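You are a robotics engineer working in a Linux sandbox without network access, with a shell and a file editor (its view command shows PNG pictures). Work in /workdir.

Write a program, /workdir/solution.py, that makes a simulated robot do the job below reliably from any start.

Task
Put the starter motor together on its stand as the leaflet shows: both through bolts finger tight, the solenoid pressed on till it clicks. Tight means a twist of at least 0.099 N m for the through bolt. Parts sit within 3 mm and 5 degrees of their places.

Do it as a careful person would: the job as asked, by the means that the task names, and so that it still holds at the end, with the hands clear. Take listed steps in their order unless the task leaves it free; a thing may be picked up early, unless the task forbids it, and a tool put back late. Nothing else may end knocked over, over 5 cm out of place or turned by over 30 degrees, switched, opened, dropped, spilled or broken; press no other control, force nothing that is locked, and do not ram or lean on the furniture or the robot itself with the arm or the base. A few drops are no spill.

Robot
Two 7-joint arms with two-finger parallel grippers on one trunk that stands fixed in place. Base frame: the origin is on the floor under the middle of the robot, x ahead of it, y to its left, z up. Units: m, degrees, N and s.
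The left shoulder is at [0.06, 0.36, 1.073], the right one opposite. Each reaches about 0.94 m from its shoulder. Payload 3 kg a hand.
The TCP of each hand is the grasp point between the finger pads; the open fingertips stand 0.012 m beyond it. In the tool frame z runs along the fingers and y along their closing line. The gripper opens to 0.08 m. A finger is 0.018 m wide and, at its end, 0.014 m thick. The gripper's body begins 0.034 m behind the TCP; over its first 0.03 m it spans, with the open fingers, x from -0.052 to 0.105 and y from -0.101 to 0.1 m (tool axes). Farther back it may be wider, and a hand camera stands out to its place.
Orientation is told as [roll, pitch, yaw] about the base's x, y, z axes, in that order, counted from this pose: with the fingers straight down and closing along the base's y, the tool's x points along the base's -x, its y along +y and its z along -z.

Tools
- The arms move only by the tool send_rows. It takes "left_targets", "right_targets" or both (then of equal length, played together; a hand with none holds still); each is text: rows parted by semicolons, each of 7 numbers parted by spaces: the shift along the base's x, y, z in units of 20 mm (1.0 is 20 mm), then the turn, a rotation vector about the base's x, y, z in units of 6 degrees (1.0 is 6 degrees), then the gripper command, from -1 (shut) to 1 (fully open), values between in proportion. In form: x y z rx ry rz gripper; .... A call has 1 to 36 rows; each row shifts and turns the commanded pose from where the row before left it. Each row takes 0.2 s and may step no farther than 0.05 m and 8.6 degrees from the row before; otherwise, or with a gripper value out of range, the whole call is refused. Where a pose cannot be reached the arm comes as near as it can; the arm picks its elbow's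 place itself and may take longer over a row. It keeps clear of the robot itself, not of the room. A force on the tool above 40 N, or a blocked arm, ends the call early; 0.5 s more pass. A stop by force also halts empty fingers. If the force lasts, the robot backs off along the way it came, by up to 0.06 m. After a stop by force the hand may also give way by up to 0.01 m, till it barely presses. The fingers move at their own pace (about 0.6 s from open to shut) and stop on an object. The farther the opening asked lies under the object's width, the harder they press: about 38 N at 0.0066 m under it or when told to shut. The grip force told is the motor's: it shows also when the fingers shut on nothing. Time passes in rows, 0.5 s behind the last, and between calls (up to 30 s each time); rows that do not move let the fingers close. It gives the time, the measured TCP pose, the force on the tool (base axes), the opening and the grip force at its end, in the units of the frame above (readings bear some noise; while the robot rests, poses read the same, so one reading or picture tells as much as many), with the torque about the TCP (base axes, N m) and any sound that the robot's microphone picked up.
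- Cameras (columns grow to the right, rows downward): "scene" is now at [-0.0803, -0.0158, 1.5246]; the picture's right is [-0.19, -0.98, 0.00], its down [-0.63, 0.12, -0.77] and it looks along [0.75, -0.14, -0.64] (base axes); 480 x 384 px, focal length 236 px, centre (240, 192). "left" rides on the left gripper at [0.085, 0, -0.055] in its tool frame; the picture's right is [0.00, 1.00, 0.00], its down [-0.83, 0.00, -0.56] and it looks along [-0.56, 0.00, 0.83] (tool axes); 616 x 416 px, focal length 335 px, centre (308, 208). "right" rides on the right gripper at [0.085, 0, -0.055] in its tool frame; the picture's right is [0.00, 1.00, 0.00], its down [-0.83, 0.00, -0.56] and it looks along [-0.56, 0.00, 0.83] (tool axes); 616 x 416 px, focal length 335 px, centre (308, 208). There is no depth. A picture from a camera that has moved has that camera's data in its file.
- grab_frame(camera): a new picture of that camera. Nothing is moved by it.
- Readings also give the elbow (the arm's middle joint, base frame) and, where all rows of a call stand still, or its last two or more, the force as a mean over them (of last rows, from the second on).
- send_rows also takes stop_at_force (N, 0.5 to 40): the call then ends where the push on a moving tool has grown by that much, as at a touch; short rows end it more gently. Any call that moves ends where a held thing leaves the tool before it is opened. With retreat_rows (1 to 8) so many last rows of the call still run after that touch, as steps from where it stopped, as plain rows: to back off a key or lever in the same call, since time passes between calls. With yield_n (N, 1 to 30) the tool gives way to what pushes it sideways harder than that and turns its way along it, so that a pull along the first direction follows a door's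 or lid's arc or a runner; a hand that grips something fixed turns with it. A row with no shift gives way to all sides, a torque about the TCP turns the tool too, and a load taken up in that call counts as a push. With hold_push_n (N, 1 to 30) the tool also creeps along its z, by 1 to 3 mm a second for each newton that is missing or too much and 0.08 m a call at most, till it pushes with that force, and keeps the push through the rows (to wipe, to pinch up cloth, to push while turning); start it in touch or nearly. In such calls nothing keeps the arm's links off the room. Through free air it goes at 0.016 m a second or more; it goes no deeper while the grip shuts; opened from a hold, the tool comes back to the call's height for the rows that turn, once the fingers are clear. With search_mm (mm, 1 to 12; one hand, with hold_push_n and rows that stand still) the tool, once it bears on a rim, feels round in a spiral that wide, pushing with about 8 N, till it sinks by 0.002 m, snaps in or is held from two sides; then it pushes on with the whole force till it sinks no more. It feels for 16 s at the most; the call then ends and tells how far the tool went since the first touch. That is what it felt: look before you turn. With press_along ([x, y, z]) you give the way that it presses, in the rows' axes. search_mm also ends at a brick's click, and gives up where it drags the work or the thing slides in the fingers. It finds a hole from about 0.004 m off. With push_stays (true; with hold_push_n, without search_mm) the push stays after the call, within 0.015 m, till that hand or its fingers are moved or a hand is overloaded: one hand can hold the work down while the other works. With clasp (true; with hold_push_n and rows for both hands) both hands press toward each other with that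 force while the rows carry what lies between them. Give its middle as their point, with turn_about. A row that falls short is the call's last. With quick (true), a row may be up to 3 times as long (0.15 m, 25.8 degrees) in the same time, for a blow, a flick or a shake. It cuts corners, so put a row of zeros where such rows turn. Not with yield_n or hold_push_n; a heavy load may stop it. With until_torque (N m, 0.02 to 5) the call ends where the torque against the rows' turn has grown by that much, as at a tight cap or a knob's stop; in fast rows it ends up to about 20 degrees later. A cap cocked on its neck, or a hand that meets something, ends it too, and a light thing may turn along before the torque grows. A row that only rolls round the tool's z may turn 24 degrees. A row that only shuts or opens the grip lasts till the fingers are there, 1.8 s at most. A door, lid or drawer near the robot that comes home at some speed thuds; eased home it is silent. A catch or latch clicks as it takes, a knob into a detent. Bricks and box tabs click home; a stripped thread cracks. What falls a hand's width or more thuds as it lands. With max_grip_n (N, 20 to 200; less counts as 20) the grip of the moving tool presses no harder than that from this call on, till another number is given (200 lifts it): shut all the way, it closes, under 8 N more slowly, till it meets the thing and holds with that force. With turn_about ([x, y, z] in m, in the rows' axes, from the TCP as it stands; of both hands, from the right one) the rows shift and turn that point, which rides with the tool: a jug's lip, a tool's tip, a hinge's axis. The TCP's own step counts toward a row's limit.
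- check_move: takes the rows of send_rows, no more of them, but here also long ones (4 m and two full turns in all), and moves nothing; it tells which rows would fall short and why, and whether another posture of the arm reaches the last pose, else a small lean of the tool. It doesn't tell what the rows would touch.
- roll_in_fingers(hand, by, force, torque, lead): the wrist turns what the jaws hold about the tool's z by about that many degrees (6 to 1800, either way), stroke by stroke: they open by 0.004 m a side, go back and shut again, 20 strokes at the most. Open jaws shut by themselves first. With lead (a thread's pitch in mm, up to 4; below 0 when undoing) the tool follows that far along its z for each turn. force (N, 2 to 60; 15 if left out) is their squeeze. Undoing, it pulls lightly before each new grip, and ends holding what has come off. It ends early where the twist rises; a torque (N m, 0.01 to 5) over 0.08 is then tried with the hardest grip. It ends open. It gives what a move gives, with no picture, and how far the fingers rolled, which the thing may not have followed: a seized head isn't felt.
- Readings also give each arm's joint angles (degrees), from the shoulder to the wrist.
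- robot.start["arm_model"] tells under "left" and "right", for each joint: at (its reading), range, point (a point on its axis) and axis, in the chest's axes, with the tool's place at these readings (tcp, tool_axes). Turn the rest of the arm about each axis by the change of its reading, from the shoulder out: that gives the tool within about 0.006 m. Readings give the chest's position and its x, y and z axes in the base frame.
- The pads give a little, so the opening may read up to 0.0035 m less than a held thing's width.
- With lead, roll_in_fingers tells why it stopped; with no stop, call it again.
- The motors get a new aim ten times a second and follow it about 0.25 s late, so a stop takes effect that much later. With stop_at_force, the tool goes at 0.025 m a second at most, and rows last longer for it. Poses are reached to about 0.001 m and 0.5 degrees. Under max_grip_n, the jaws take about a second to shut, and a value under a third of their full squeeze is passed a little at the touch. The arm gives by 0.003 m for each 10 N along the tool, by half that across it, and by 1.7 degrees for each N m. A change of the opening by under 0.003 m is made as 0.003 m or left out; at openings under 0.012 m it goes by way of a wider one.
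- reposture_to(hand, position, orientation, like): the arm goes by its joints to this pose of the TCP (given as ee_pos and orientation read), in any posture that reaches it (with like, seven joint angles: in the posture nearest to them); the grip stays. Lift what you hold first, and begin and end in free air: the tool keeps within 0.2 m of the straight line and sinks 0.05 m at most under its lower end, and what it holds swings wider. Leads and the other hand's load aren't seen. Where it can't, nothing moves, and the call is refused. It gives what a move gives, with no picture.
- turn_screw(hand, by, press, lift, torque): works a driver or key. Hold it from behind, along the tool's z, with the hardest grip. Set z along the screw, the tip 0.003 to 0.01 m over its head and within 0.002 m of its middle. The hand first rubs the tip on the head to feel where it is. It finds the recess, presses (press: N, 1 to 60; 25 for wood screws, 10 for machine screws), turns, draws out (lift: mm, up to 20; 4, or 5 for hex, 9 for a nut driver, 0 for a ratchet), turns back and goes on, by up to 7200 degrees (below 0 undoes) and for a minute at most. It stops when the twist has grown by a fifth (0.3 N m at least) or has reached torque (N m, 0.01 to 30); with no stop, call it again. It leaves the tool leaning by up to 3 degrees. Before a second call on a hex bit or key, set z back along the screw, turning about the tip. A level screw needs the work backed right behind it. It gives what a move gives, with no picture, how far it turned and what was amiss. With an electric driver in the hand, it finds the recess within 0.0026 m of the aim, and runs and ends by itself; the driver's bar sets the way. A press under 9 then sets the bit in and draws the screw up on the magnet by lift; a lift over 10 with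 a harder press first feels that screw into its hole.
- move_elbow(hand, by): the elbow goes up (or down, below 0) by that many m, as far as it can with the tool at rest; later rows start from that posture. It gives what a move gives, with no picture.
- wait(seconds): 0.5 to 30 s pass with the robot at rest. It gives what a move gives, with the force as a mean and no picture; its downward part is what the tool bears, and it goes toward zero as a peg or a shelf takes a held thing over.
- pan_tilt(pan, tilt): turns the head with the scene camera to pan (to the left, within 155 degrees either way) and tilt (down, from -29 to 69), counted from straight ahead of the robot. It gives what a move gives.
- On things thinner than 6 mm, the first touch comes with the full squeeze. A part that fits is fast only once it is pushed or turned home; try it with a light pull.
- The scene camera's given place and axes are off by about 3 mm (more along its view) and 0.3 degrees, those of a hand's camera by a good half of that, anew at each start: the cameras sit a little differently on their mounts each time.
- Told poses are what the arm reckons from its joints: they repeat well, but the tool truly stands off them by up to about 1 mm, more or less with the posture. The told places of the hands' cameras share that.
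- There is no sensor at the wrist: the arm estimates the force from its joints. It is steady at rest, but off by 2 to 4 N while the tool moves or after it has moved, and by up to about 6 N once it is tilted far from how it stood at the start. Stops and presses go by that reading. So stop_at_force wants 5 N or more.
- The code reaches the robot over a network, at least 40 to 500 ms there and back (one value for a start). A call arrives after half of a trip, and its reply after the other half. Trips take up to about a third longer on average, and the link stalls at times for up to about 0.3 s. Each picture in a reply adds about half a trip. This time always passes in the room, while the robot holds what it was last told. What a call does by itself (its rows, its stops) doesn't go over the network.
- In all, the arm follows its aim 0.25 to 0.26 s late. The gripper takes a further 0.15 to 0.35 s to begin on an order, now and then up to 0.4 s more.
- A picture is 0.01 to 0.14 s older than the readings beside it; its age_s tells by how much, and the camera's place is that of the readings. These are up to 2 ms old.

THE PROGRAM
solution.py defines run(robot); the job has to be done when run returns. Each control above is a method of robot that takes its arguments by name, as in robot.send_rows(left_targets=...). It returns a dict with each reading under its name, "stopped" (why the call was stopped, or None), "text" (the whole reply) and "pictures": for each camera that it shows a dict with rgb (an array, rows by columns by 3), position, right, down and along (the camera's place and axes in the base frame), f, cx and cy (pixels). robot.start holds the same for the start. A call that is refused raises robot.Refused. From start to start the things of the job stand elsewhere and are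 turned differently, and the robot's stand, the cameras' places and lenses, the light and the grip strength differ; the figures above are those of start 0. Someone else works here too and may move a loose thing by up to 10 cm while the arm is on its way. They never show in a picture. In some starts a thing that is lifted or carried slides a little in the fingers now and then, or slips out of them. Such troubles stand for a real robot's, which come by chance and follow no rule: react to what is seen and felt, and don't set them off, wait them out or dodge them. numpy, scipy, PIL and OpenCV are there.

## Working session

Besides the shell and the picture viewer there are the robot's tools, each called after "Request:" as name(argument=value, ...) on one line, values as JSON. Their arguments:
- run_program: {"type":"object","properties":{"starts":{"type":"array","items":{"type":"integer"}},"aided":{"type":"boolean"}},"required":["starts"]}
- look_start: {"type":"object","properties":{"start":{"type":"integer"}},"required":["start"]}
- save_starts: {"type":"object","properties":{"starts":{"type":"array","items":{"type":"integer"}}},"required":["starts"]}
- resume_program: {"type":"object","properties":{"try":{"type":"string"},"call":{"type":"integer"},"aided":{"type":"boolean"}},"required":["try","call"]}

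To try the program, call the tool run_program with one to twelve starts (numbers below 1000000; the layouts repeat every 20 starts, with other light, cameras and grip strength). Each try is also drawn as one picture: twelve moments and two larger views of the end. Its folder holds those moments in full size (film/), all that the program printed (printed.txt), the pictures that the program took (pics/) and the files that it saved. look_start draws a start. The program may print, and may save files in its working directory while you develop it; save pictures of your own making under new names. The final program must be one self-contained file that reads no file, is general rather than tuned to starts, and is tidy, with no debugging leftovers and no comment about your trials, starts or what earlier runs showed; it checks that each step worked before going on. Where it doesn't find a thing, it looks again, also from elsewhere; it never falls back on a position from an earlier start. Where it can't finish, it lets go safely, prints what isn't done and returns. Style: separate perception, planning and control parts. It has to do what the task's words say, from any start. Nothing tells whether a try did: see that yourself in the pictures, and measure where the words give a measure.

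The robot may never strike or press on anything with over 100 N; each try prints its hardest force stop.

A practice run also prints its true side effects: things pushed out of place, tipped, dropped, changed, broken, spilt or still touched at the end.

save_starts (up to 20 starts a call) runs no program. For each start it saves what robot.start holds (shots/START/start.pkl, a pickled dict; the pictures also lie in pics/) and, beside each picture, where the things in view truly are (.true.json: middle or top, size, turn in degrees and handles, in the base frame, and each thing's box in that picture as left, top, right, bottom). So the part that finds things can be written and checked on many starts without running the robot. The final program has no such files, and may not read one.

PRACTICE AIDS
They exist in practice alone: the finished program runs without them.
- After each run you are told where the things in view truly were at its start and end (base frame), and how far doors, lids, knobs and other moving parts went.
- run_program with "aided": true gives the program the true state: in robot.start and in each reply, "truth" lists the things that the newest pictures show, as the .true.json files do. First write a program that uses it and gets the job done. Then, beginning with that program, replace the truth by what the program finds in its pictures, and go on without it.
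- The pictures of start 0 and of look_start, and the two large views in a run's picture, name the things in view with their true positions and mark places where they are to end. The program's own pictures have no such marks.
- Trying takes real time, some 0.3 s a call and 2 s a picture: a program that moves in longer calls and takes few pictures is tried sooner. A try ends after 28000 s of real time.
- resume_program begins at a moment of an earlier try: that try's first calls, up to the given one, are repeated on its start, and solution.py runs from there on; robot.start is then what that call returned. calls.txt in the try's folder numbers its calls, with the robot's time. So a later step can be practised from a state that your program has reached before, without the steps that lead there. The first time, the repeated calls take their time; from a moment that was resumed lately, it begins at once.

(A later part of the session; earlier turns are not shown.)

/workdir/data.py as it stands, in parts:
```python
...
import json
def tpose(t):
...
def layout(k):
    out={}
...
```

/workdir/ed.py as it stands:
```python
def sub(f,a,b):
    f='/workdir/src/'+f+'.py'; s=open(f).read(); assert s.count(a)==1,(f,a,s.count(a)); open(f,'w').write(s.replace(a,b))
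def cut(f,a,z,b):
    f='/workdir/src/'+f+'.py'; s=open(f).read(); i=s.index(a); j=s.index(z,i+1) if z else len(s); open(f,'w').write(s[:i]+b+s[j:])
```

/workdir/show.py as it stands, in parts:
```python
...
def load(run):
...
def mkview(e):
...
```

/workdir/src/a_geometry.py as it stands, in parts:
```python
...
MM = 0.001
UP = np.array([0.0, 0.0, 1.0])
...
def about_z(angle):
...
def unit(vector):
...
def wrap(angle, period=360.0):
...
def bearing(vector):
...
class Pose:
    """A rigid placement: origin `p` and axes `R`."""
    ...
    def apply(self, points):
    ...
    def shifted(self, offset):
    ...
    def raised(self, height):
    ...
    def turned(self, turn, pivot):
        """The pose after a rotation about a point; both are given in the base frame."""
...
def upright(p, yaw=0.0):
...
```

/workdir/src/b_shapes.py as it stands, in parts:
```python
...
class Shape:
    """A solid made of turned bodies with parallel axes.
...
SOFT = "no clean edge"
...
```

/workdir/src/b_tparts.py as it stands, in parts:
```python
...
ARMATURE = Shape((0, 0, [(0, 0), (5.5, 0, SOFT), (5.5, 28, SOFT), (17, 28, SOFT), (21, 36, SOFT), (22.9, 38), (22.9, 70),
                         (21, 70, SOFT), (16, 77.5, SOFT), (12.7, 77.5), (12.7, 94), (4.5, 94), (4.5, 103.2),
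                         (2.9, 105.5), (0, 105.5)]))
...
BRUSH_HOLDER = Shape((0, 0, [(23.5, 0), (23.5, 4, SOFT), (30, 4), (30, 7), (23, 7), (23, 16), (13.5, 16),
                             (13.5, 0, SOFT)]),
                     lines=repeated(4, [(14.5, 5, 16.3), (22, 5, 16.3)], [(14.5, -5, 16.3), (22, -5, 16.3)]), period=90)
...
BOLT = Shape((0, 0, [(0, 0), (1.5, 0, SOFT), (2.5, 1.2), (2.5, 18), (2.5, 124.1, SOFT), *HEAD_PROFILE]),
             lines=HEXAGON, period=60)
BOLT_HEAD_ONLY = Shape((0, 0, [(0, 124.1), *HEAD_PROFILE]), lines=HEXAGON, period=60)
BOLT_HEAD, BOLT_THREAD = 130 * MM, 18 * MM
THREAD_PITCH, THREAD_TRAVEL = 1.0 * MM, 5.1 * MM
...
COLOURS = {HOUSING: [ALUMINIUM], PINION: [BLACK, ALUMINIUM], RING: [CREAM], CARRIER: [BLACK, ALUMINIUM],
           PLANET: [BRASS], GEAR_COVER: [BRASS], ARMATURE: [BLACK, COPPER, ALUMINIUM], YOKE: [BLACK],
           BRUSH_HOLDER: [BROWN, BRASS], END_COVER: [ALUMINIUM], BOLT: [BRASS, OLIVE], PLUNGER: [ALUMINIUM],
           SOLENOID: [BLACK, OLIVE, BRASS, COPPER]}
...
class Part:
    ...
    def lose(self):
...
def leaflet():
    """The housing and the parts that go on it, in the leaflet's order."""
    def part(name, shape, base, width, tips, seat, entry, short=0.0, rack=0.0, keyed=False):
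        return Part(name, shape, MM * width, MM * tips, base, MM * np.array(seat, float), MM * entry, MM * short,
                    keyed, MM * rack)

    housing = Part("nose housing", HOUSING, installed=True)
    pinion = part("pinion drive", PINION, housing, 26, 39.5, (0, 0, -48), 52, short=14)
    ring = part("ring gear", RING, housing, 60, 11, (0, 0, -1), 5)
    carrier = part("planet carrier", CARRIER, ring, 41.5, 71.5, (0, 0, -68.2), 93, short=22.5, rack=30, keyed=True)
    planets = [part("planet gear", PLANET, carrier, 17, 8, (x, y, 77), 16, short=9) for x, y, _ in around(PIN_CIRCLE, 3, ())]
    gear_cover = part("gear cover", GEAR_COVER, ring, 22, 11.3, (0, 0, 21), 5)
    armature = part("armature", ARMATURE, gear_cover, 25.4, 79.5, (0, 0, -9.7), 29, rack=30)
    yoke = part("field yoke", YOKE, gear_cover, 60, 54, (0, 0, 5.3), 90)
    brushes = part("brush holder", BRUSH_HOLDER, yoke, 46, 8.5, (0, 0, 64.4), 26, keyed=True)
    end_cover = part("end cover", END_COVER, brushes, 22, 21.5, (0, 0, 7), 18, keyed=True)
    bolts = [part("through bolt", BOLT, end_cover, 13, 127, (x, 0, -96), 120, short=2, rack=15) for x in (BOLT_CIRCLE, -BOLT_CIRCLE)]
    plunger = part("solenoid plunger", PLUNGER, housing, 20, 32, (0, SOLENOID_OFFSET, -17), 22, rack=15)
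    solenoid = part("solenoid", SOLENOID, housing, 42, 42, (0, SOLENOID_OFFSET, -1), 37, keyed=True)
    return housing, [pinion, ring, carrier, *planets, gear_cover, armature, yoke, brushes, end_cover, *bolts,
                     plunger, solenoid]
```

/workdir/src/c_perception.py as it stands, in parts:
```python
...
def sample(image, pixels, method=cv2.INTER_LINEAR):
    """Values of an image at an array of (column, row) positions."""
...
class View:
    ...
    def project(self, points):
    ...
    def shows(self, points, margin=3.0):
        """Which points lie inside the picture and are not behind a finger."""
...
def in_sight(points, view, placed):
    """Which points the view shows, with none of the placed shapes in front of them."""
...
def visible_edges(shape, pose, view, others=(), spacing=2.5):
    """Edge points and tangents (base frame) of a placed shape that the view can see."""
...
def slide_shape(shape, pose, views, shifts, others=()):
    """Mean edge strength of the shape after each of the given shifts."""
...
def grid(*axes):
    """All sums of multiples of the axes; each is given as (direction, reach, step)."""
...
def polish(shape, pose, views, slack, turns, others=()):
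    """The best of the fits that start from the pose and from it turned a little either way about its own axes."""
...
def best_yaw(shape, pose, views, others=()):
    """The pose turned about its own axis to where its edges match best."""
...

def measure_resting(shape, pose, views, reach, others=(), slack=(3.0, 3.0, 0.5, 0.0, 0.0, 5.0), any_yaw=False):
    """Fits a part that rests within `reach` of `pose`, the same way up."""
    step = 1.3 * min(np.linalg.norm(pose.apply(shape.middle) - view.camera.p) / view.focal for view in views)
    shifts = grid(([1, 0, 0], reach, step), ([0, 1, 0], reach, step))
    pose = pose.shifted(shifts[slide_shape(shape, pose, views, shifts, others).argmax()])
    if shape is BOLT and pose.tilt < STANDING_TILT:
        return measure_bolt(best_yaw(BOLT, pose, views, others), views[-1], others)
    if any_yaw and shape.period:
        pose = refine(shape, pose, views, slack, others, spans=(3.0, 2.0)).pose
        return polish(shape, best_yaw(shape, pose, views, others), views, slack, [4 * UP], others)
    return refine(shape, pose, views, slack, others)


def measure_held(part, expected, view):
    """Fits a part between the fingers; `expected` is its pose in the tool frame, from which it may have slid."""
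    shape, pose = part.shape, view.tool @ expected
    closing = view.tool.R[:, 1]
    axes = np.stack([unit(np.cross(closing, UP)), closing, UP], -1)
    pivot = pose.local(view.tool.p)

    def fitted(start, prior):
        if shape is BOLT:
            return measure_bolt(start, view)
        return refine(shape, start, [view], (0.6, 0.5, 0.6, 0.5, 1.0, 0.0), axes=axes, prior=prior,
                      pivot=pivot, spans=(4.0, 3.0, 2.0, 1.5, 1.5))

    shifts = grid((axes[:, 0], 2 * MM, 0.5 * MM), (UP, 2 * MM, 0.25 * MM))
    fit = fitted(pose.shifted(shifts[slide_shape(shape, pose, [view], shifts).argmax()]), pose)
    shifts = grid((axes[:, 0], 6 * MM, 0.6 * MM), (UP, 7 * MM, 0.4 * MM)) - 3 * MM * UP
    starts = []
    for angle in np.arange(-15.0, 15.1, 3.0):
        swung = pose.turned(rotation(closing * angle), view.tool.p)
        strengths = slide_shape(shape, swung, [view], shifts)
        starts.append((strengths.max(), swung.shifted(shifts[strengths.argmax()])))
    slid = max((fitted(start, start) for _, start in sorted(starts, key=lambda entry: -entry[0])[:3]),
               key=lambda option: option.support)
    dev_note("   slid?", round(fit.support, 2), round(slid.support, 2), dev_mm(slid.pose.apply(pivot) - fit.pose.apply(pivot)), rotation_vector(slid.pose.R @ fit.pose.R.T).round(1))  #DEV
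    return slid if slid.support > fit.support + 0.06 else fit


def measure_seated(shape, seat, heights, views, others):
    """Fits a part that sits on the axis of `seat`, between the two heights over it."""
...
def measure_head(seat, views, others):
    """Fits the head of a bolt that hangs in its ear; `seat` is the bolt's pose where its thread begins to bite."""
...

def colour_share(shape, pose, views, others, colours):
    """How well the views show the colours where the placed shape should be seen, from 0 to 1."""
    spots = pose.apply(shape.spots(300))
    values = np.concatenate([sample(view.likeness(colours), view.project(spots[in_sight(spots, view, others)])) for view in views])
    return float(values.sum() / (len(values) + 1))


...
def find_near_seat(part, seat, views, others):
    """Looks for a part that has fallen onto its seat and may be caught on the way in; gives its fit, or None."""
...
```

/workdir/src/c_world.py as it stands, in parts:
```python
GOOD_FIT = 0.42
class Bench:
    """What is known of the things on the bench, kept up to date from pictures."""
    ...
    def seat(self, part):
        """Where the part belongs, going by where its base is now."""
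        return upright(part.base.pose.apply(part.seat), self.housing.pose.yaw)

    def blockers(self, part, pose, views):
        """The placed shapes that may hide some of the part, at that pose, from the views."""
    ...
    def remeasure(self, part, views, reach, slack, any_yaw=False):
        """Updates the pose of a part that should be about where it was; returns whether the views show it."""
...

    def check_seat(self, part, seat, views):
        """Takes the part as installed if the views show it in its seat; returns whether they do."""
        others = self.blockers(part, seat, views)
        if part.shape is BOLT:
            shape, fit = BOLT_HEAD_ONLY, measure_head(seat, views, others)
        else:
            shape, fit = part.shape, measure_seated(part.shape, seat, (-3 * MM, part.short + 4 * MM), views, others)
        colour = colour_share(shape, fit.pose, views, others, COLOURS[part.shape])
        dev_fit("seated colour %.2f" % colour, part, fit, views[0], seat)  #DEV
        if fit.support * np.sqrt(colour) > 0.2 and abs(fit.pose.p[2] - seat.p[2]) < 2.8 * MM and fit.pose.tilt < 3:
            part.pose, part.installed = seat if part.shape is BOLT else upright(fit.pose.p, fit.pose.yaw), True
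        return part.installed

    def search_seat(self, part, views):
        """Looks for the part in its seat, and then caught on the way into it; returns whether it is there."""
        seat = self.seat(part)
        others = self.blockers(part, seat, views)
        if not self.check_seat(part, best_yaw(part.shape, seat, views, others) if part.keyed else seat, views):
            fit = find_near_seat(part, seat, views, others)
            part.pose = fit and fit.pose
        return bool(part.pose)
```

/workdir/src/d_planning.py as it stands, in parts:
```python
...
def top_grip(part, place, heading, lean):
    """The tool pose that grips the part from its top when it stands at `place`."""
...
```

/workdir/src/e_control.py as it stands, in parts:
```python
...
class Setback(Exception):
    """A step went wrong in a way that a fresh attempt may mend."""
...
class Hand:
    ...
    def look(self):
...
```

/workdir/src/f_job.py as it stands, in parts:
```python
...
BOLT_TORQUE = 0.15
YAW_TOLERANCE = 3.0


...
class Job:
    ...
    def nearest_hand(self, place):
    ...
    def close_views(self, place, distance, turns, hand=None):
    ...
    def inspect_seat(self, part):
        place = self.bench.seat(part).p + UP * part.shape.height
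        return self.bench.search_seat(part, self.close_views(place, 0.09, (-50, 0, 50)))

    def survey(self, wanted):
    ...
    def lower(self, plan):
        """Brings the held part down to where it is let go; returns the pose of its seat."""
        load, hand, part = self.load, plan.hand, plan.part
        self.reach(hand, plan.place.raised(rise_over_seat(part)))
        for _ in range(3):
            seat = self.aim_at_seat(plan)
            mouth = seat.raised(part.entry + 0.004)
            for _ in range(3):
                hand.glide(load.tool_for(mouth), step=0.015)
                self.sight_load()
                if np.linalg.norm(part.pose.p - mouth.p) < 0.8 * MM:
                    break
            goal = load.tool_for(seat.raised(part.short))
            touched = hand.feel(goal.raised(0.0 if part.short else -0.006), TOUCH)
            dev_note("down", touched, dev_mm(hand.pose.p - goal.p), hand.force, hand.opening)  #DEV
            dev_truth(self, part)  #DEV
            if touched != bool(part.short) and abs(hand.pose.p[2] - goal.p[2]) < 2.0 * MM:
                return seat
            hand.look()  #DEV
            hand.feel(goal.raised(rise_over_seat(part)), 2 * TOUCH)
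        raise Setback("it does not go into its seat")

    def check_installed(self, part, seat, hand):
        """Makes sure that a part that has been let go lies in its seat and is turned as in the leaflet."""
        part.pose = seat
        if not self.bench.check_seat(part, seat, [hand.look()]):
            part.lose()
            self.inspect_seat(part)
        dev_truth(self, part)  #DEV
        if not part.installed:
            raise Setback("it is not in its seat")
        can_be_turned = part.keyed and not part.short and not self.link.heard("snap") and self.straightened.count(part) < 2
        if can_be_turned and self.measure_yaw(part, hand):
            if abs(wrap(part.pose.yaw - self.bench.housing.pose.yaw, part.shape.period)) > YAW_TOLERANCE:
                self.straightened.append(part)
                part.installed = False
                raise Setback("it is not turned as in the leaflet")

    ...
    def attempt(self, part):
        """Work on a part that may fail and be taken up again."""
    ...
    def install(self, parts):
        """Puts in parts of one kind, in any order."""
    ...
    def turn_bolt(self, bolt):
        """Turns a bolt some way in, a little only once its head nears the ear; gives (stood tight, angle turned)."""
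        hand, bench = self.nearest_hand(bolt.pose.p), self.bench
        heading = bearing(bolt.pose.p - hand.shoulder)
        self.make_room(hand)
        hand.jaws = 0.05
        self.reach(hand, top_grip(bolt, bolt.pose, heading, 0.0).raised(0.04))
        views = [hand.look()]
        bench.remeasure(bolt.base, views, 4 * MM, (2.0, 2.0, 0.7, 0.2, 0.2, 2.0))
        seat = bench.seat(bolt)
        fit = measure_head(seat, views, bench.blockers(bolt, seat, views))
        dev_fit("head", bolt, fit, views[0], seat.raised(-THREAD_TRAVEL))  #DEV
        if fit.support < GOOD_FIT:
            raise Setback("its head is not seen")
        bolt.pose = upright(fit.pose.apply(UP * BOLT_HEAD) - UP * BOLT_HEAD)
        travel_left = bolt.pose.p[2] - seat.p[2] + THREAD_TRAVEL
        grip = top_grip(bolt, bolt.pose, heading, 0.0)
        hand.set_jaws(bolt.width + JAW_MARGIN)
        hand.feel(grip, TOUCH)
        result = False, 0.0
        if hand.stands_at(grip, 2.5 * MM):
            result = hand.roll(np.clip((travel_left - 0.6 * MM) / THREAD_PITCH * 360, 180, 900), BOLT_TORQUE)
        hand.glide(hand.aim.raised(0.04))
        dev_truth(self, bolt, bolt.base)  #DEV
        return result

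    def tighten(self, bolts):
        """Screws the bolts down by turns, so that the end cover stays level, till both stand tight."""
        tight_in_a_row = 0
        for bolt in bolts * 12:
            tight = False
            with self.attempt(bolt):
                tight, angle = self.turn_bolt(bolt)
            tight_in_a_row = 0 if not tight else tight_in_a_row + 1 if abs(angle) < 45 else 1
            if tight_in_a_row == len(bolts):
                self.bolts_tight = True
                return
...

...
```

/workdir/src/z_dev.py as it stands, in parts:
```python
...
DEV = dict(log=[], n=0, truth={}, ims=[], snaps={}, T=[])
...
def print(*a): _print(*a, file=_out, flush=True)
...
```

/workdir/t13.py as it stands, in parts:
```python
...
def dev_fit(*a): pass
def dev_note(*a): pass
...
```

View /workdir/v/a.png

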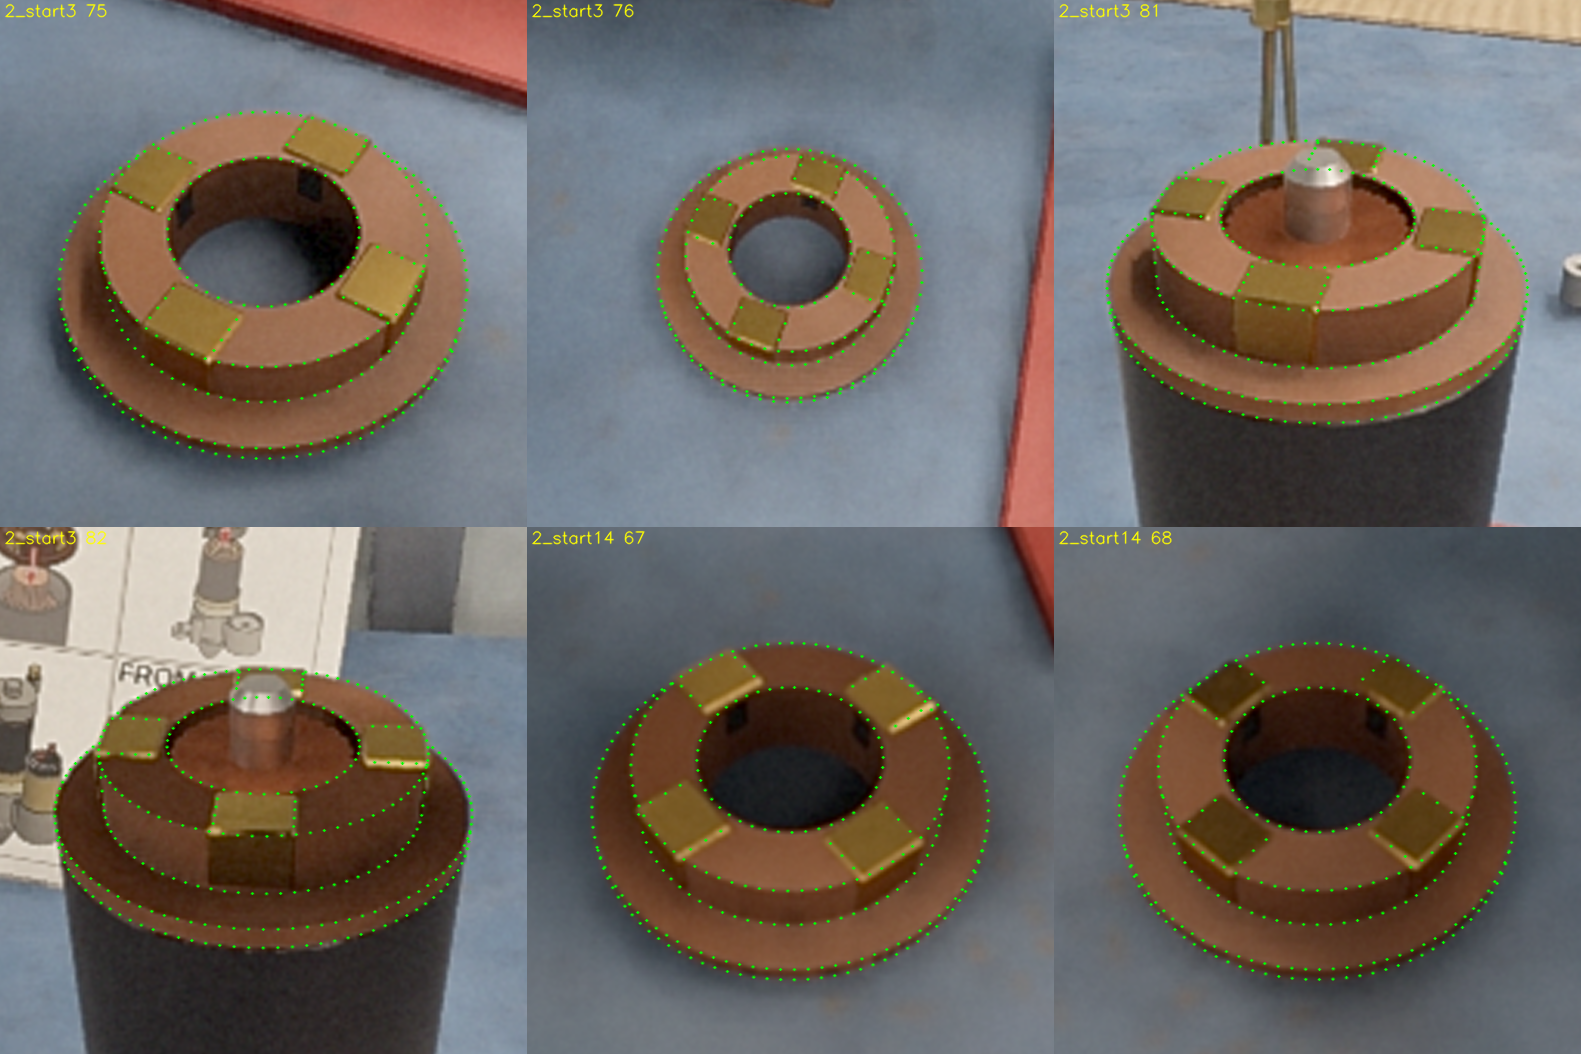

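```bash
cd /workdir; python3 - <<'EOF'
from ed import *
# A: a slide must show in the picture
sub('c_perception','''    return slid if slid.support > fit.support + 0.06 else fit
''','''    shown = np.linalg.norm(view.project(slid.pose.apply(shape.skin)) - view.project(fit.pose.apply(shape.skin)), axis=1)
    dev_note("      px", round(shown.max(), 1), round(shown.mean(), 1))  #DEV
    return slid if slid.support > fit.support + 0.06 and shown.mean() > 2.5 else fit
''')
sub('c_perception','''    shifts = grid((axes[:, 0], 6 * MM, 0.6 * MM), (UP, 7 * MM, 0.4 * MM)) - 3 * MM * UP''','''    shifts = grid((axes[:, 0], 2.4 * MM, 0.6 * MM), (UP, 6 * MM, 0.4 * MM)) - 4 * MM * UP''')
# C: brush holder's turn from the colour of its brush boxes
sub('c_perception','''def measure_resting(''','''def centre_brushes(pose, views, others):
    """Turns a brush holder till its brass brush boxes lie where the views show their colour."""
    across = np.linspace(-9 * MM, 9 * MM, 37)
    patch = np.array([[[radius, side, BRUSH_HOLDER.height] for side in across] for radius in MM * np.arange(16.0, 20.6, 1.5)])
    for _ in range(2):
        offsets = []
        for view, turn in product(views, (0.0, 90.0)):
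            pair = [pose.apply(patch @ about_z(turn + half)) for half in (0.0, 180.0)]
            if all(in_sight(points.reshape(-1, 3), view, others).all() for points in pair):
                for points in pair:
                    hue = sample(view.tint, view.project(points))[..., 1].mean(0)
                    ground, brass = np.median(hue[np.abs(across) > 7 * MM]), np.median(hue[np.abs(across) < 3 * MM])
                    share = np.clip((ground - hue) / max(ground - brass, 0.03) * 1.6 - 0.3, 0.0, 1.0)
                    offsets.append(share @ across / max(share.sum(), 1.0))
        pose = pose @ upright((0, 0, 0), np.degrees(np.mean(offsets or [0.0]) / patch[..., 0].mean()))
    return pose


def measure_resting(''')
sub('c_perception','''        return polish(shape, best_yaw(shape, pose, views, others), views, slack, [4 * UP], others)
''','''        fit = polish(shape, best_yaw(shape, pose, views, others), views, slack, [4 * UP], others)
        return replace(fit, pose=centre_brushes(fit.pose, views, others)) if shape is BRUSH_HOLDER else fit
''')
EOF
cat > t14.py <<'EOF'
exec(open('data.py').read())
for d in ('022_start3','022_start8','022_start10','022_start14'):
    log=pickle.load(open('runs/'+d+'/log.pkl','rb'))
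    for i,e in enumerate(log):
        for f in e['fits']:
            if f['tag']=='yaw' and f['name']=='brush holder':
                t=[t for t in e['truth'] if t['name']=='brush holder'][0]; vs=[mkview(log[i-1]),mkview(e)]; P=Pose(*f['pose'])
                oth=[(ARMATURE,upright([*P.p[:2],.836]))] if P.p[2]>.9 else []
                print(d,i,'edge err %.1f'%wrap(P.yaw-t['yaw']-90,90),'colour err %.1f'%wrap(centre_brushes(P,vs,oth).yaw-t['yaw']-90,90))
    for i in range(3,9):
        t=[t for t in log[i]['truth'] if t['name']=='brush holder'][0]; v=mkview(log[i]); P=tpose(t)
        if v.shows(P.apply(BRUSH_HOLDER.skin)).all(): print('   survey',i,'%.1f'%wrap(measure_resting(BRUSH_HOLDER,P,[v],3*MM,any_yaw=True).pose.yaw-t['yaw']-90,90))
EOF
python3 t14.py
```

```text
022_start3 76 edge err -2.1 colour err -0.1
022_start3 82 edge err 1.6 colour err -0.5
022_start3 85 edge err -1.2 colour err -0.0
022_start3 91 edge err -0.1 colour err -0.2
   survey 3 -0.2
   survey 4 -0.2
   survey 5 -0.3
022_start8 123 edge err -1.7 colour err -0.3
022_start8 130 edge err 1.0 colour err -0.4
022_start8 133 edge err 1.0 colour err -0.4
022_start8 139 edge err 1.8 colour err 0.2
   survey 3 -0.3
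   survey 4 -0.2
   survey 5 -0.5
022_start10 67 edge err 1.9 colour err 0.2
   survey 3 0.3
   survey 4 0.3
   survey 5 -0.2
022_start14 68 edge err 1.2 colour err -0.2
022_start14 74 edge err 1.8 colour err -0.2
   survey 3 0.1
   survey 4 0.3
   survey 5 -0.1
   survey 6 0.3
```

```bash
cd /workdir; python3 - <<'EOF'
from ed import *
sub('b_tparts','''(x, 0, -96), 120, short=2, rack=15)''','''(x, 0, -96), 121.5, short=0.4, rack=15)''')
sub('b_tparts','''BOLT_HEAD, BOLT_THREAD =''','''BOLT_END_ONLY = Shape((0, 0, [(0, 5), (2.5, 5, SOFT), (2.5, 18), (2.5, 45, SOFT), (0, 45)]))
BOLT_HEAD, BOLT_THREAD =''')
sub('c_perception','''def colour_share(''','''def measure_shank(seat, view, others):
    """How well the view shows a bolt's lower end standing in the tapped hole under `seat`, from 0 to 1."""
    side = unit(np.cross(UP, seat.p - view.camera.p))
    shifts = grid((side, 12 * MM, 0.4 * MM))
    strengths = slide_shape(BOLT_END_ONLY, seat, [view], shifts, others)
    merits = strengths * np.sqrt([colour_share(BOLT_END_ONLY, seat.shifted(shift), [view], others, COLOURS[BOLT]) for shift in shifts])
    dev_note("   shank", dev_mm(shifts[merits.argmax()] @ side), round(merits.max(), 2), round(merits[np.linalg.norm(shifts, axis=1) < 1.7 * MM].max(), 2))  #DEV
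    return merits[np.linalg.norm(shifts, axis=1) < 1.7 * MM].max() / max(merits.max(), 0.25)


def colour_share(''')
EOF
cat > t14.py <<'EOF'
exec(open('data.py').read())
def dev_mm(v): return (np.asarray(v)*1e3).round(1)
for d in ('022_start3','022_start8','022_start14','018_start10'):
    log=pickle.load(open('runs/'+d+'/log.pkl','rb'))
    b=Bench(); b.housing.pose=upright([.77,-.12,.827])
    for p in b.parts[:11]: p.pose=b.seat(p); p.installed=True
    for i,e in enumerate(log):
        for t in e['truth']:
            if t['name']=='through bolt' and abs(t['centre'][1]+.12)<.03 and t['foot_top_z'][0]<.835:
                bolt=b.parts[11+(t['centre'][0]<.77)]; seat=b.seat(bolt); v=mkview(e); oth=b.blockers(bolt,seat,[v])
                n=len(visible_edges(BOLT_END_ONLY,seat,v,oth)[0])
                if n>15 and np.linalg.norm(v.camera.p-seat.p)<.33: print(d,i,t['centre'],t['foot_top_z'][0],t['tilt'],'pts',n,'dir %.0f'%bearing(seat.p-v.camera.p),'%.2f'%measure_shank(seat,v,oth))
EOF
python3 t14.py | paste - - | cut -c1-150
```

```text
   shank 0.0 0.56 0.56	022_start3 107 [0.729, -0.12, 0.896] 0.828 0 pts 18 dir 7 1.00
   shank 0.0 0.69 0.69	022_start3 122 [0.729, -0.12, 0.896] 0.828 0 pts 68 dir 99 1.00
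   shank 0.4 0.63 0.63	022_start3 123 [0.729, -0.12, 0.896] 0.828 0 pts 71 dir 100 1.00
   shank 0.0 0.76 0.76	022_start3 123 [0.811, -0.12, 0.896] 0.828 0 pts 58 dir 71 1.00
   shank 0.4 0.67 0.67	022_start3 124 [0.729, -0.12, 0.896] 0.828 0 pts 71 dir 100 1.00
   shank 0.8 0.76 0.76	022_start3 124 [0.811, -0.12, 0.896] 0.828 0 pts 64 dir 71 1.00
   shank 0.4 0.66 0.66	022_start3 125 [0.729, -0.12, 0.896] 0.828 0 pts 71 dir 100 1.00
   shank 0.8 0.77 0.77	022_start3 125 [0.811, -0.12, 0.896] 0.828 0 pts 64 dir 71 1.00
   shank 0.0 0.7 0.7	022_start3 126 [0.729, -0.12, 0.896] 0.828 0 pts 68 dir 100 1.00
   shank 0.0 0.75 0.75	022_start3 126 [0.811, -0.12, 0.896] 0.828 0 pts 64 dir 71 1.00
   shank 0.4 0.78 0.78	022_start3 131 [0.729, -0.12, 0.896] 0.828 0 pts 61 dir 92 1.00
   shank -0.4 0.28 0.28	022_start3 131 [0.811, -0.12, 0.896] 0.828 0 pts 56 dir 63 1.00
   shank 0.0 0.75 0.75	022_start3 132 [0.729, -0.12, 0.896] 0.828 0 pts 65 dir 92 1.00
   shank -12.0 0.23 0.16	022_start3 132 [0.811, -0.12, 0.896] 0.828 0 pts 60 dir 63 0.64
   shank 0.4 0.75 0.75	022_start3 133 [0.729, -0.12, 0.896] 0.828 0 pts 63 dir 92 1.00
   shank -12.0 0.1 0.03	022_start3 133 [0.811, -0.12, 0.896] 0.828 0 pts 58 dir 63 0.13
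   shank -0.4 0.59 0.59	022_start3 135 [0.729, -0.12, 0.896] 0.828 0 pts 24 dir 83 1.00
   shank 0.0 0.67 0.67	022_start3 135 [0.811, -0.12, 0.896] 0.828 0 pts 24 dir 54 1.00
   shank -0.4 0.64 0.64	022_start3 136 [0.729, -0.12, 0.896] 0.828 0 pts 26 dir 9 1.00
   shank 0.0 0.79 0.79	022_start3 137 [0.729, -0.12, 0.896] 0.828 0 pts 60 dir 99 1.00
   shank -6.4 0.64 0.25	022_start8 155 [0.729, -0.124, 0.898] 0.83 3 pts 18 dir -2 0.39
   shank 2.0 0.69 0.68	022_start8 168 [0.729, -0.122, 0.898] 0.83 5 pts 68 dir 100 0.99
   shank 0.0 0.77 0.77	022_start8 168 [0.811, -0.119, 0.896] 0.828 0 pts 64 dir 71 1.00
   shank 2.0 0.64 0.63	022_start8 169 [0.729, -0.122, 0.898] 0.83 5 pts 71 dir 100 0.98
   shank 0.4 0.75 0.75	022_start8 169 [0.811, -0.119, 0.896] 0.828 0 pts 58 dir 71 1.00
   shank 2.0 0.74 0.72	022_start8 170 [0.729, -0.122, 0.898] 0.83 5 pts 68 dir 100 0.97
   shank 0.4 0.75 0.75	022_start8 170 [0.811, -0.119, 0.896] 0.828 0 pts 64 dir 71 1.00
   shank -4.4 0.47 0.4	022_start8 171 [0.729, -0.122, 0.898] 0.83 5 pts 25 dir 22 0.84
   shank 1.2 0.79 0.79	022_start8 175 [0.729, -0.122, 0.898] 0.83 5 pts 58 dir 96 1.00
   shank 0.4 0.38 0.38	022_start8 175 [0.811, -0.119, 0.896] 0.828 0 pts 56 dir 67 1.00
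   shank 1.2 0.78 0.78	022_start8 176 [0.729, -0.122, 0.898] 0.83 5 pts 64 dir 97 1.00
   shank -8.4 0.47 0.27	022_start8 176 [0.811, -0.119, 0.896] 0.828 0 pts 60 dir 68 0.57
   shank 1.6 0.79 0.79	022_start8 177 [0.729, -0.122, 0.898] 0.83 5 pts 60 dir 97 1.00
   shank -6.0 0.28 0.08	022_start8 177 [0.811, -0.119, 0.896] 0.828 0 pts 58 dir 68 0.30
   shank 0.4 0.62 0.62	022_start8 179 [0.729, -0.122, 0.898] 0.83 5 pts 24 dir 84 1.00
   shank 0.8 0.64 0.64	022_start8 179 [0.811, -0.119, 0.896] 0.828 0 pts 24 dir 55 1.00
   shank -4.8 0.53 0.39	022_start8 180 [0.729, -0.122, 0.898] 0.83 5 pts 26 dir 10 0.74
   shank 2.0 0.78 0.74	022_start8 181 [0.729, -0.122, 0.898] 0.83 5 pts 60 dir 100 0.96
   shank -0.8 0.39 0.39	022_start8 181 [0.811, -0.119, 0.896] 0.828 0 pts 58 dir 71 1.00
   shank -0.4 0.42 0.42	022_start14 88 [0.729, -0.12, 0.896] 0.828 0 pts 19 dir -0 1.00
   shank -0.8 0.7 0.7	022_start14 98 [0.729, -0.12, 0.896] 0.828 0 pts 68 dir 100 1.00
   shank -0.4 0.76 0.76	022_start14 98 [0.811, -0.12, 0.896] 0.828 0 pts 64 dir 71 1.00
   shank -0.4 0.64 0.64	022_start14 99 [0.729, -0.12, 0.896] 0.828 0 pts 70 dir 100 1.00
   shank -0.8 0.79 0.79	022_start14 99 [0.811, -0.12, 0.896] 0.828 0 pts 58 dir 71 1.00
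   shank -0.4 0.64 0.64	022_start14 100 [0.729, -0.12, 0.896] 0.828 0 pts 70 dir 100 1.00
   shank -0.4 0.79 0.79	022_start14 100 [0.811, -0.12, 0.896] 0.828 0 pts 58 dir 71 1.00
   shank -0.4 0.6 0.6	022_start14 101 [0.729, -0.12, 0.896] 0.828 0 pts 70 dir 100 1.00
   shank -0.4 0.77 0.77	022_start14 101 [0.811, -0.12, 0.896] 0.828 0 pts 58 dir 71 1.00
   shank -0.8 0.71 0.71	022_start14 102 [0.729, -0.12, 0.896] 0.828 0 pts 64 dir 99 1.00
   shank -0.8 0.77 0.77	022_start14 102 [0.811, -0.12, 0.896] 0.828 0 pts 64 dir 71 1.00
   shank -0.4 0.49 0.49	022_start14 103 [0.729, -0.12, 0.896] 0.828 0 pts 25 dir 25 1.00
   shank -1.2 0.56 0.56	022_start14 106 [0.729, -0.12, 0.896] 0.828 0 pts 35 dir 53 1.00
   shank -0.4 0.82 0.82	022_start14 107 [0.729, -0.12, 0.896] 0.828 0 pts 56 dir 101 1.00
   shank 0.0 0.51 0.51	022_start14 107 [0.811, -0.12, 0.896] 0.828 0 pts 56 dir 72 1.00
   shank -0.4 0.8 0.8	022_start14 108 [0.729, -0.12, 0.896] 0.828 0 pts 60 dir 100 1.00
   shank -1.2 0.53 0.53	022_start14 108 [0.811, -0.12, 0.896] 0.828 0 pts 58 dir 71 1.00
   shank -0.4 0.79 0.79	022_start14 109 [0.729, -0.12, 0.896] 0.828 0 pts 58 dir 100 1.00
   shank -1.2 0.42 0.42	022_start14 109 [0.811, -0.12, 0.896] 0.828 0 pts 56 dir 71 1.00
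   shank -0.8 0.49 0.49	022_start14 111 [0.729, -0.12, 0.896] 0.828 0 pts 24 dir 83 1.00
   shank -0.8 0.4 0.4	022_start14 111 [0.811, -0.12, 0.896] 0.828 0 pts 24 dir 54 1.00
   shank -0.4 0.54 0.54	022_start14 112 [0.729, -0.12, 0.896] 0.828 0 pts 26 dir 9 1.00
   shank -0.4 0.79 0.79	022_start14 113 [0.729, -0.12, 0.896] 0.828 0 pts 58 dir 100 1.00
   shank -1.6 0.45 0.45	022_start14 113 [0.811, -0.12, 0.896] 0.828 0 pts 58 dir 71 1.00
   shank -0.4 0.63 0.63	018_start10 112 [0.729, -0.12, 0.898] 0.83 3 pts 25 dir 9 1.00
   shank 0.0 0.51 0.51	018_start10 117 [0.729, -0.12, 0.896] 0.828 0 pts 18 dir 9 1.00
   shank 0.0 0.41 0.41	018_start10 118 [0.729, -0.12, 0.896] 0.828 0 pts 17 dir 29 1.00
   shank -0.4 0.71 0.71	018_start10 120 [0.729, -0.12, 0.896] 0.828 0 pts 64 dir 101 1.00
   shank -0.4 0.69 0.69	018_start10 120 [0.811, -0.12, 0.896] 0.828 0 pts 64 dir 72 1.00
   shank 0.0 0.66 0.66	018_start10 121 [0.729, -0.12, 0.896] 0.828 0 pts 68 dir 100 1.00
   shank 0.0 0.73 0.73	018_start10 121 [0.811, -0.12, 0.896] 0.828 0 pts 46 dir 72 1.00
   shank -0.4 0.74 0.74	018_start10 122 [0.729, -0.12, 0.896] 0.828 0 pts 64 dir 100 1.00
   shank -0.4 0.73 0.73	018_start10 122 [0.811, -0.12, 0.896] 0.828 0 pts 62 dir 72 1.00
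   shank -0.8 0.77 0.77	018_start10 125 [0.729, -0.12, 0.896] 0.828 0 pts 56 dir 98 1.00
   shank -4.4 0.41 0.39	018_start10 125 [0.811, -0.12, 0.896] 0.828 0 pts 56 dir 69 0.93
   shank -0.4 0.81 0.81	018_start10 126 [0.729, -0.12, 0.896] 0.828 0 pts 62 dir 97 1.00
   shank -9.6 0.55 0.2	018_start10 126 [0.811, -0.12, 0.896] 0.828 0 pts 58 dir 68 0.37
   shank -0.8 0.81 0.81	018_start10 127 [0.729, -0.12, 0.896] 0.828 0 pts 62 dir 96 1.00
   shank -10.8 0.56 0.2	018_start10 127 [0.811, -0.12, 0.896] 0.828 0 pts 58 dir 67 0.35
   shank -0.8 0.8 0.8	018_start10 128 [0.729, -0.12, 0.896] 0.828 0 pts 62 dir 96 1.00
   shank -9.6 0.54 0.2	018_start10 128 [0.811, -0.12, 0.896] 0.828 0 pts 58 dir 68 0.36
   shank -0.8 0.8 0.8	018_start10 129 [0.729, -0.12, 0.896] 0.828 0 pts 64 dir 97 1.00
   shank -7.6 0.4 0.12	018_start10 129 [0.811, -0.12, 0.896] 0.828 0 pts 60 dir 68 0.29
```

```bash
cd /workdir; python3 - <<'EOF'
from ed import *
cut('c_perception','def measure_shank(','def colour_share(','''def measure_shank(seat, views, others):
    """How far the lower end of a bolt stands from the axis of `seat`, going by views from two sides."""
    sides, offsets = [unit(np.cross(UP, seat.p - view.camera.p)) for view in views], []
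    for view, side in zip(views, sides):
        shifts = grid((side, 12 * MM, 0.4 * MM))
        colours = [colour_share(BOLT_END_ONLY, seat.shifted(shift), [view], others, COLOURS[BOLT]) for shift in shifts]
        merits = slide_shape(BOLT_END_ONLY, seat, [view], shifts, others) * np.sqrt(colours)
        offsets.append(shifts[merits.argmax()] @ side)
        dev_note("   shank", dev_mm(offsets[-1]), round(merits.max(), 2))  #DEV
    return float(np.linalg.norm(np.linalg.lstsq(np.array(sides), offsets, rcond=None)[0]))


''')
sub('c_world','''        return upright(part.base.pose.apply(part.seat), self.housing.pose.yaw)
''','''        base = upright(part.base.pose.p, self.housing.pose.yaw) if part.shape is BOLT else part.base.pose
        return upright(base.apply(part.seat), self.housing.pose.yaw)
''')
cut('c_world','    def check_seat(',None,'''    def check_seat(self, part, seat, views):
        """Takes the part as installed if the views show it in its seat; returns whether they do."""
        others = self.blockers(part, seat, views)
        fit = measure_seated(part.shape, seat, (-3 * MM, part.short + 4 * MM), views, others)
        colour = colour_share(part.shape, fit.pose, views, others, COLOURS[part.shape])
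        dev_fit("seated colour %.2f" % colour, part, fit, views[0], seat)  #DEV
        if fit.support * np.sqrt(colour) > 0.2 and abs(fit.pose.p[2] - seat.p[2]) < 2.8 * MM and fit.pose.tilt < 3:
            part.pose, part.installed = upright(fit.pose.p, fit.pose.yaw), True
        return part.installed

    def find_head(self, bolt, views):
        """Updates the pose of a bolt that hangs in its ear; gives its height over the thread's start, or None."""
        ear = upright(bolt.base.pose.apply(bolt.seat))
        others = self.blockers(bolt, ear, views)
        fit = measure_head(ear, views, others)
        colour = colour_share(BOLT_HEAD_ONLY, fit.pose, views, others, COLOURS[BOLT])
        dev_fit("head colour %.2f" % colour, bolt, fit, views[0], ear)  #DEV
        if fit.support < GOOD_FIT or colour < 0.3:
            return None
        bolt.pose = upright(fit.pose.apply(UP * BOLT_HEAD) - UP * BOLT_HEAD, fit.pose.yaw)
        return bolt.pose.p[2] - ear.p[2]

    def check_bolt(self, bolt, views):
        """Takes a bolt as installed if its head hangs at the right height and its end stands in the tapped hole."""
        self.remeasure(bolt.base, views, 3 * MM, (2.0, 2.0, 0.7, 0.2, 0.2, 3.0), any_yaw=True)
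        height = self.find_head(bolt, views)
        if height is not None and abs(height) < 2.8 * MM:
            hole = upright(self.housing.pose.apply([*bolt.seat[:2], 0.0]))
            bolt.installed = measure_shank(hole, views, self.blockers(bolt, hole, views)) < 3.5 * MM

    def search_seat(self, part, views):
        """Looks for the part in its seat, and then caught on the way into it; returns whether it is there."""
        seat = self.seat(part)
        others = self.blockers(part, seat, views)
        if part.shape is BOLT:
            self.check_bolt(part, views)
        else:
            self.check_seat(part, best_yaw(part.shape, seat, views, others) if part.keyed else seat, views)
        if not part.pose:
            fit = find_near_seat(part, seat, views, others)
            part.pose = fit and fit.pose
        return bool(part.pose)
''')
sub('f_job','''        place = self.bench.seat(part).p + UP * part.shape.height
        return self.bench.search_seat(part, self.close_views(place, 0.09, (-50, 0, 50)))
''','''        """Looks closely at a part's seat, for a bolt past both sides of the motor; returns whether the part is there."""
        seat = self.bench.seat(part)
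        ahead = seat.yaw - bearing(seat.p - self.nearest_hand(seat.p).shoulder)
        turns = (ahead - 65, ahead + 65) if part.shape is BOLT else (-50, 0, 50)
        views = self.close_views(seat.p + UP * part.shape.height, 0.09, turns)
        part.lose()
        return self.bench.search_seat(part, views)
''')
sub('f_job','''        if not self.bench.check_seat(part, seat, [hand.look()]):
            part.lose()
            self.inspect_seat(part)
''','''        if part.shape is BOLT or not self.bench.check_seat(part, seat, [hand.look()]):
            self.inspect_seat(part)
''')
sub('f_job','''            mouth = seat.raised(part.entry + 0.004)
''','''            mouth = Pose(part.base.pose.apply(part.seat), seat.R).raised(part.entry + 0.004)
''')
cut('f_job','''        seat = bench.seat(bolt)
        fit = measure_head''','''        grip = top_grip(bolt, bolt.pose, heading, 0.0)''','''        height = bench.find_head(bolt, views)
        if height is None:
            raise Setback("its head is not seen")
''')
sub('f_job','''np.clip((travel_left - 0.6 * MM) / THREAD_PITCH * 360, 180, 900)''','''np.clip((height + THREAD_TRAVEL - 0.6 * MM) / THREAD_PITCH * 360, 180, 900)''')
cut('f_job','''        tight_in_a_row = 0
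        for bolt in bolts * 12:''','''            tight_in_a_row = 0 if''','''        tight_in_a_row, turned = 0, dict.fromkeys(bolts, 0.0)
        for bolt in bolts * 24:
            tight, angle = False, 0.0
            if turned[bolt] > IDLE_TURNING:
                print(f"{bolt.name}: its thread has not caught; putting it in again.")
                bolt.installed, turned[bolt] = False, 0.0
                self.install([bolt])
            with self.attempt(bolt):
                tight, angle = self.turn_bolt(bolt)
            turned[bolt] = 0.0 if tight else turned[bolt] + abs(angle)
''')
sub('f_job','''YAW_TOLERANCE = 3.0
''','''IDLE_TURNING = 3400.0
YAW_TOLERANCE = 3.0
''')
EOF
grep -n "rolled" runs/017_start2/out.txt | head -20; grep -n "TEXT" runs/017_start2/out.txt | tail -12 | cut -c1-420
```

```text
386:   TEXT ['fingers rolled: 900.0', 'strokes: 7']
387:rolled 900.0 None 585.0 {'fingers rolled': 900.0}
396:   TEXT ['fingers rolled: 900.0', 'strokes: 7']
397:rolled 900.0 None 653.1 {'fingers rolled': 900.0}
406:   TEXT ['fingers rolled: 900.0', 'strokes: 7']
407:rolled 900.0 None 721.8 {'fingers rolled': 900.0}
416:   TEXT ['fingers rolled: 900.0', 'strokes: 7']
417:rolled 900.0 None 790.2 {'fingers rolled': 900.0}
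426:   TEXT ['fingers rolled: 244.0', 'strokes: 3']
427:rolled 243.7058627788764 None 817.1 {'fingers rolled': 244.0}
436:   TEXT ['fingers rolled: 358.0', 'strokes: 4']
437:rolled 358.4207283396508 None 854.5 {'fingers rolled': 358.0}
446:   TEXT ['fingers rolled: 160.0', 'strokes: 4']
447:rolled 188.99498527581946 the twist at the wrist rose to the torque asked for 888.7 {'fingers rolled': 160.0}
456:   TEXT ['fingers rolled: 27.0', 'strokes: 2']
457:rolled 180.0 the twist at the wrist rose to the torque asked for 911.6 {'fingers rolled': 27.0}
386:   TEXT ['fingers rolled: 900.0', 'strokes: 7']
396:   TEXT ['fingers rolled: 900.0', 'strokes: 7']
406:   TEXT ['fingers rolled: 900.0', 'strokes: 7']
416:   TEXT ['fingers rolled: 900.0', 'strokes: 7']
426:   TEXT ['fingers rolled: 244.0', 'strokes: 3']
436:   TEXT ['fingers rolled: 358.0', 'strokes: 4']
446:   TEXT ['fingers rolled: 160.0', 'strokes: 4']
456:   TEXT ['fingers rolled: 27.0', 'strokes: 2']
499:   TEXT ['heard: snap']
```

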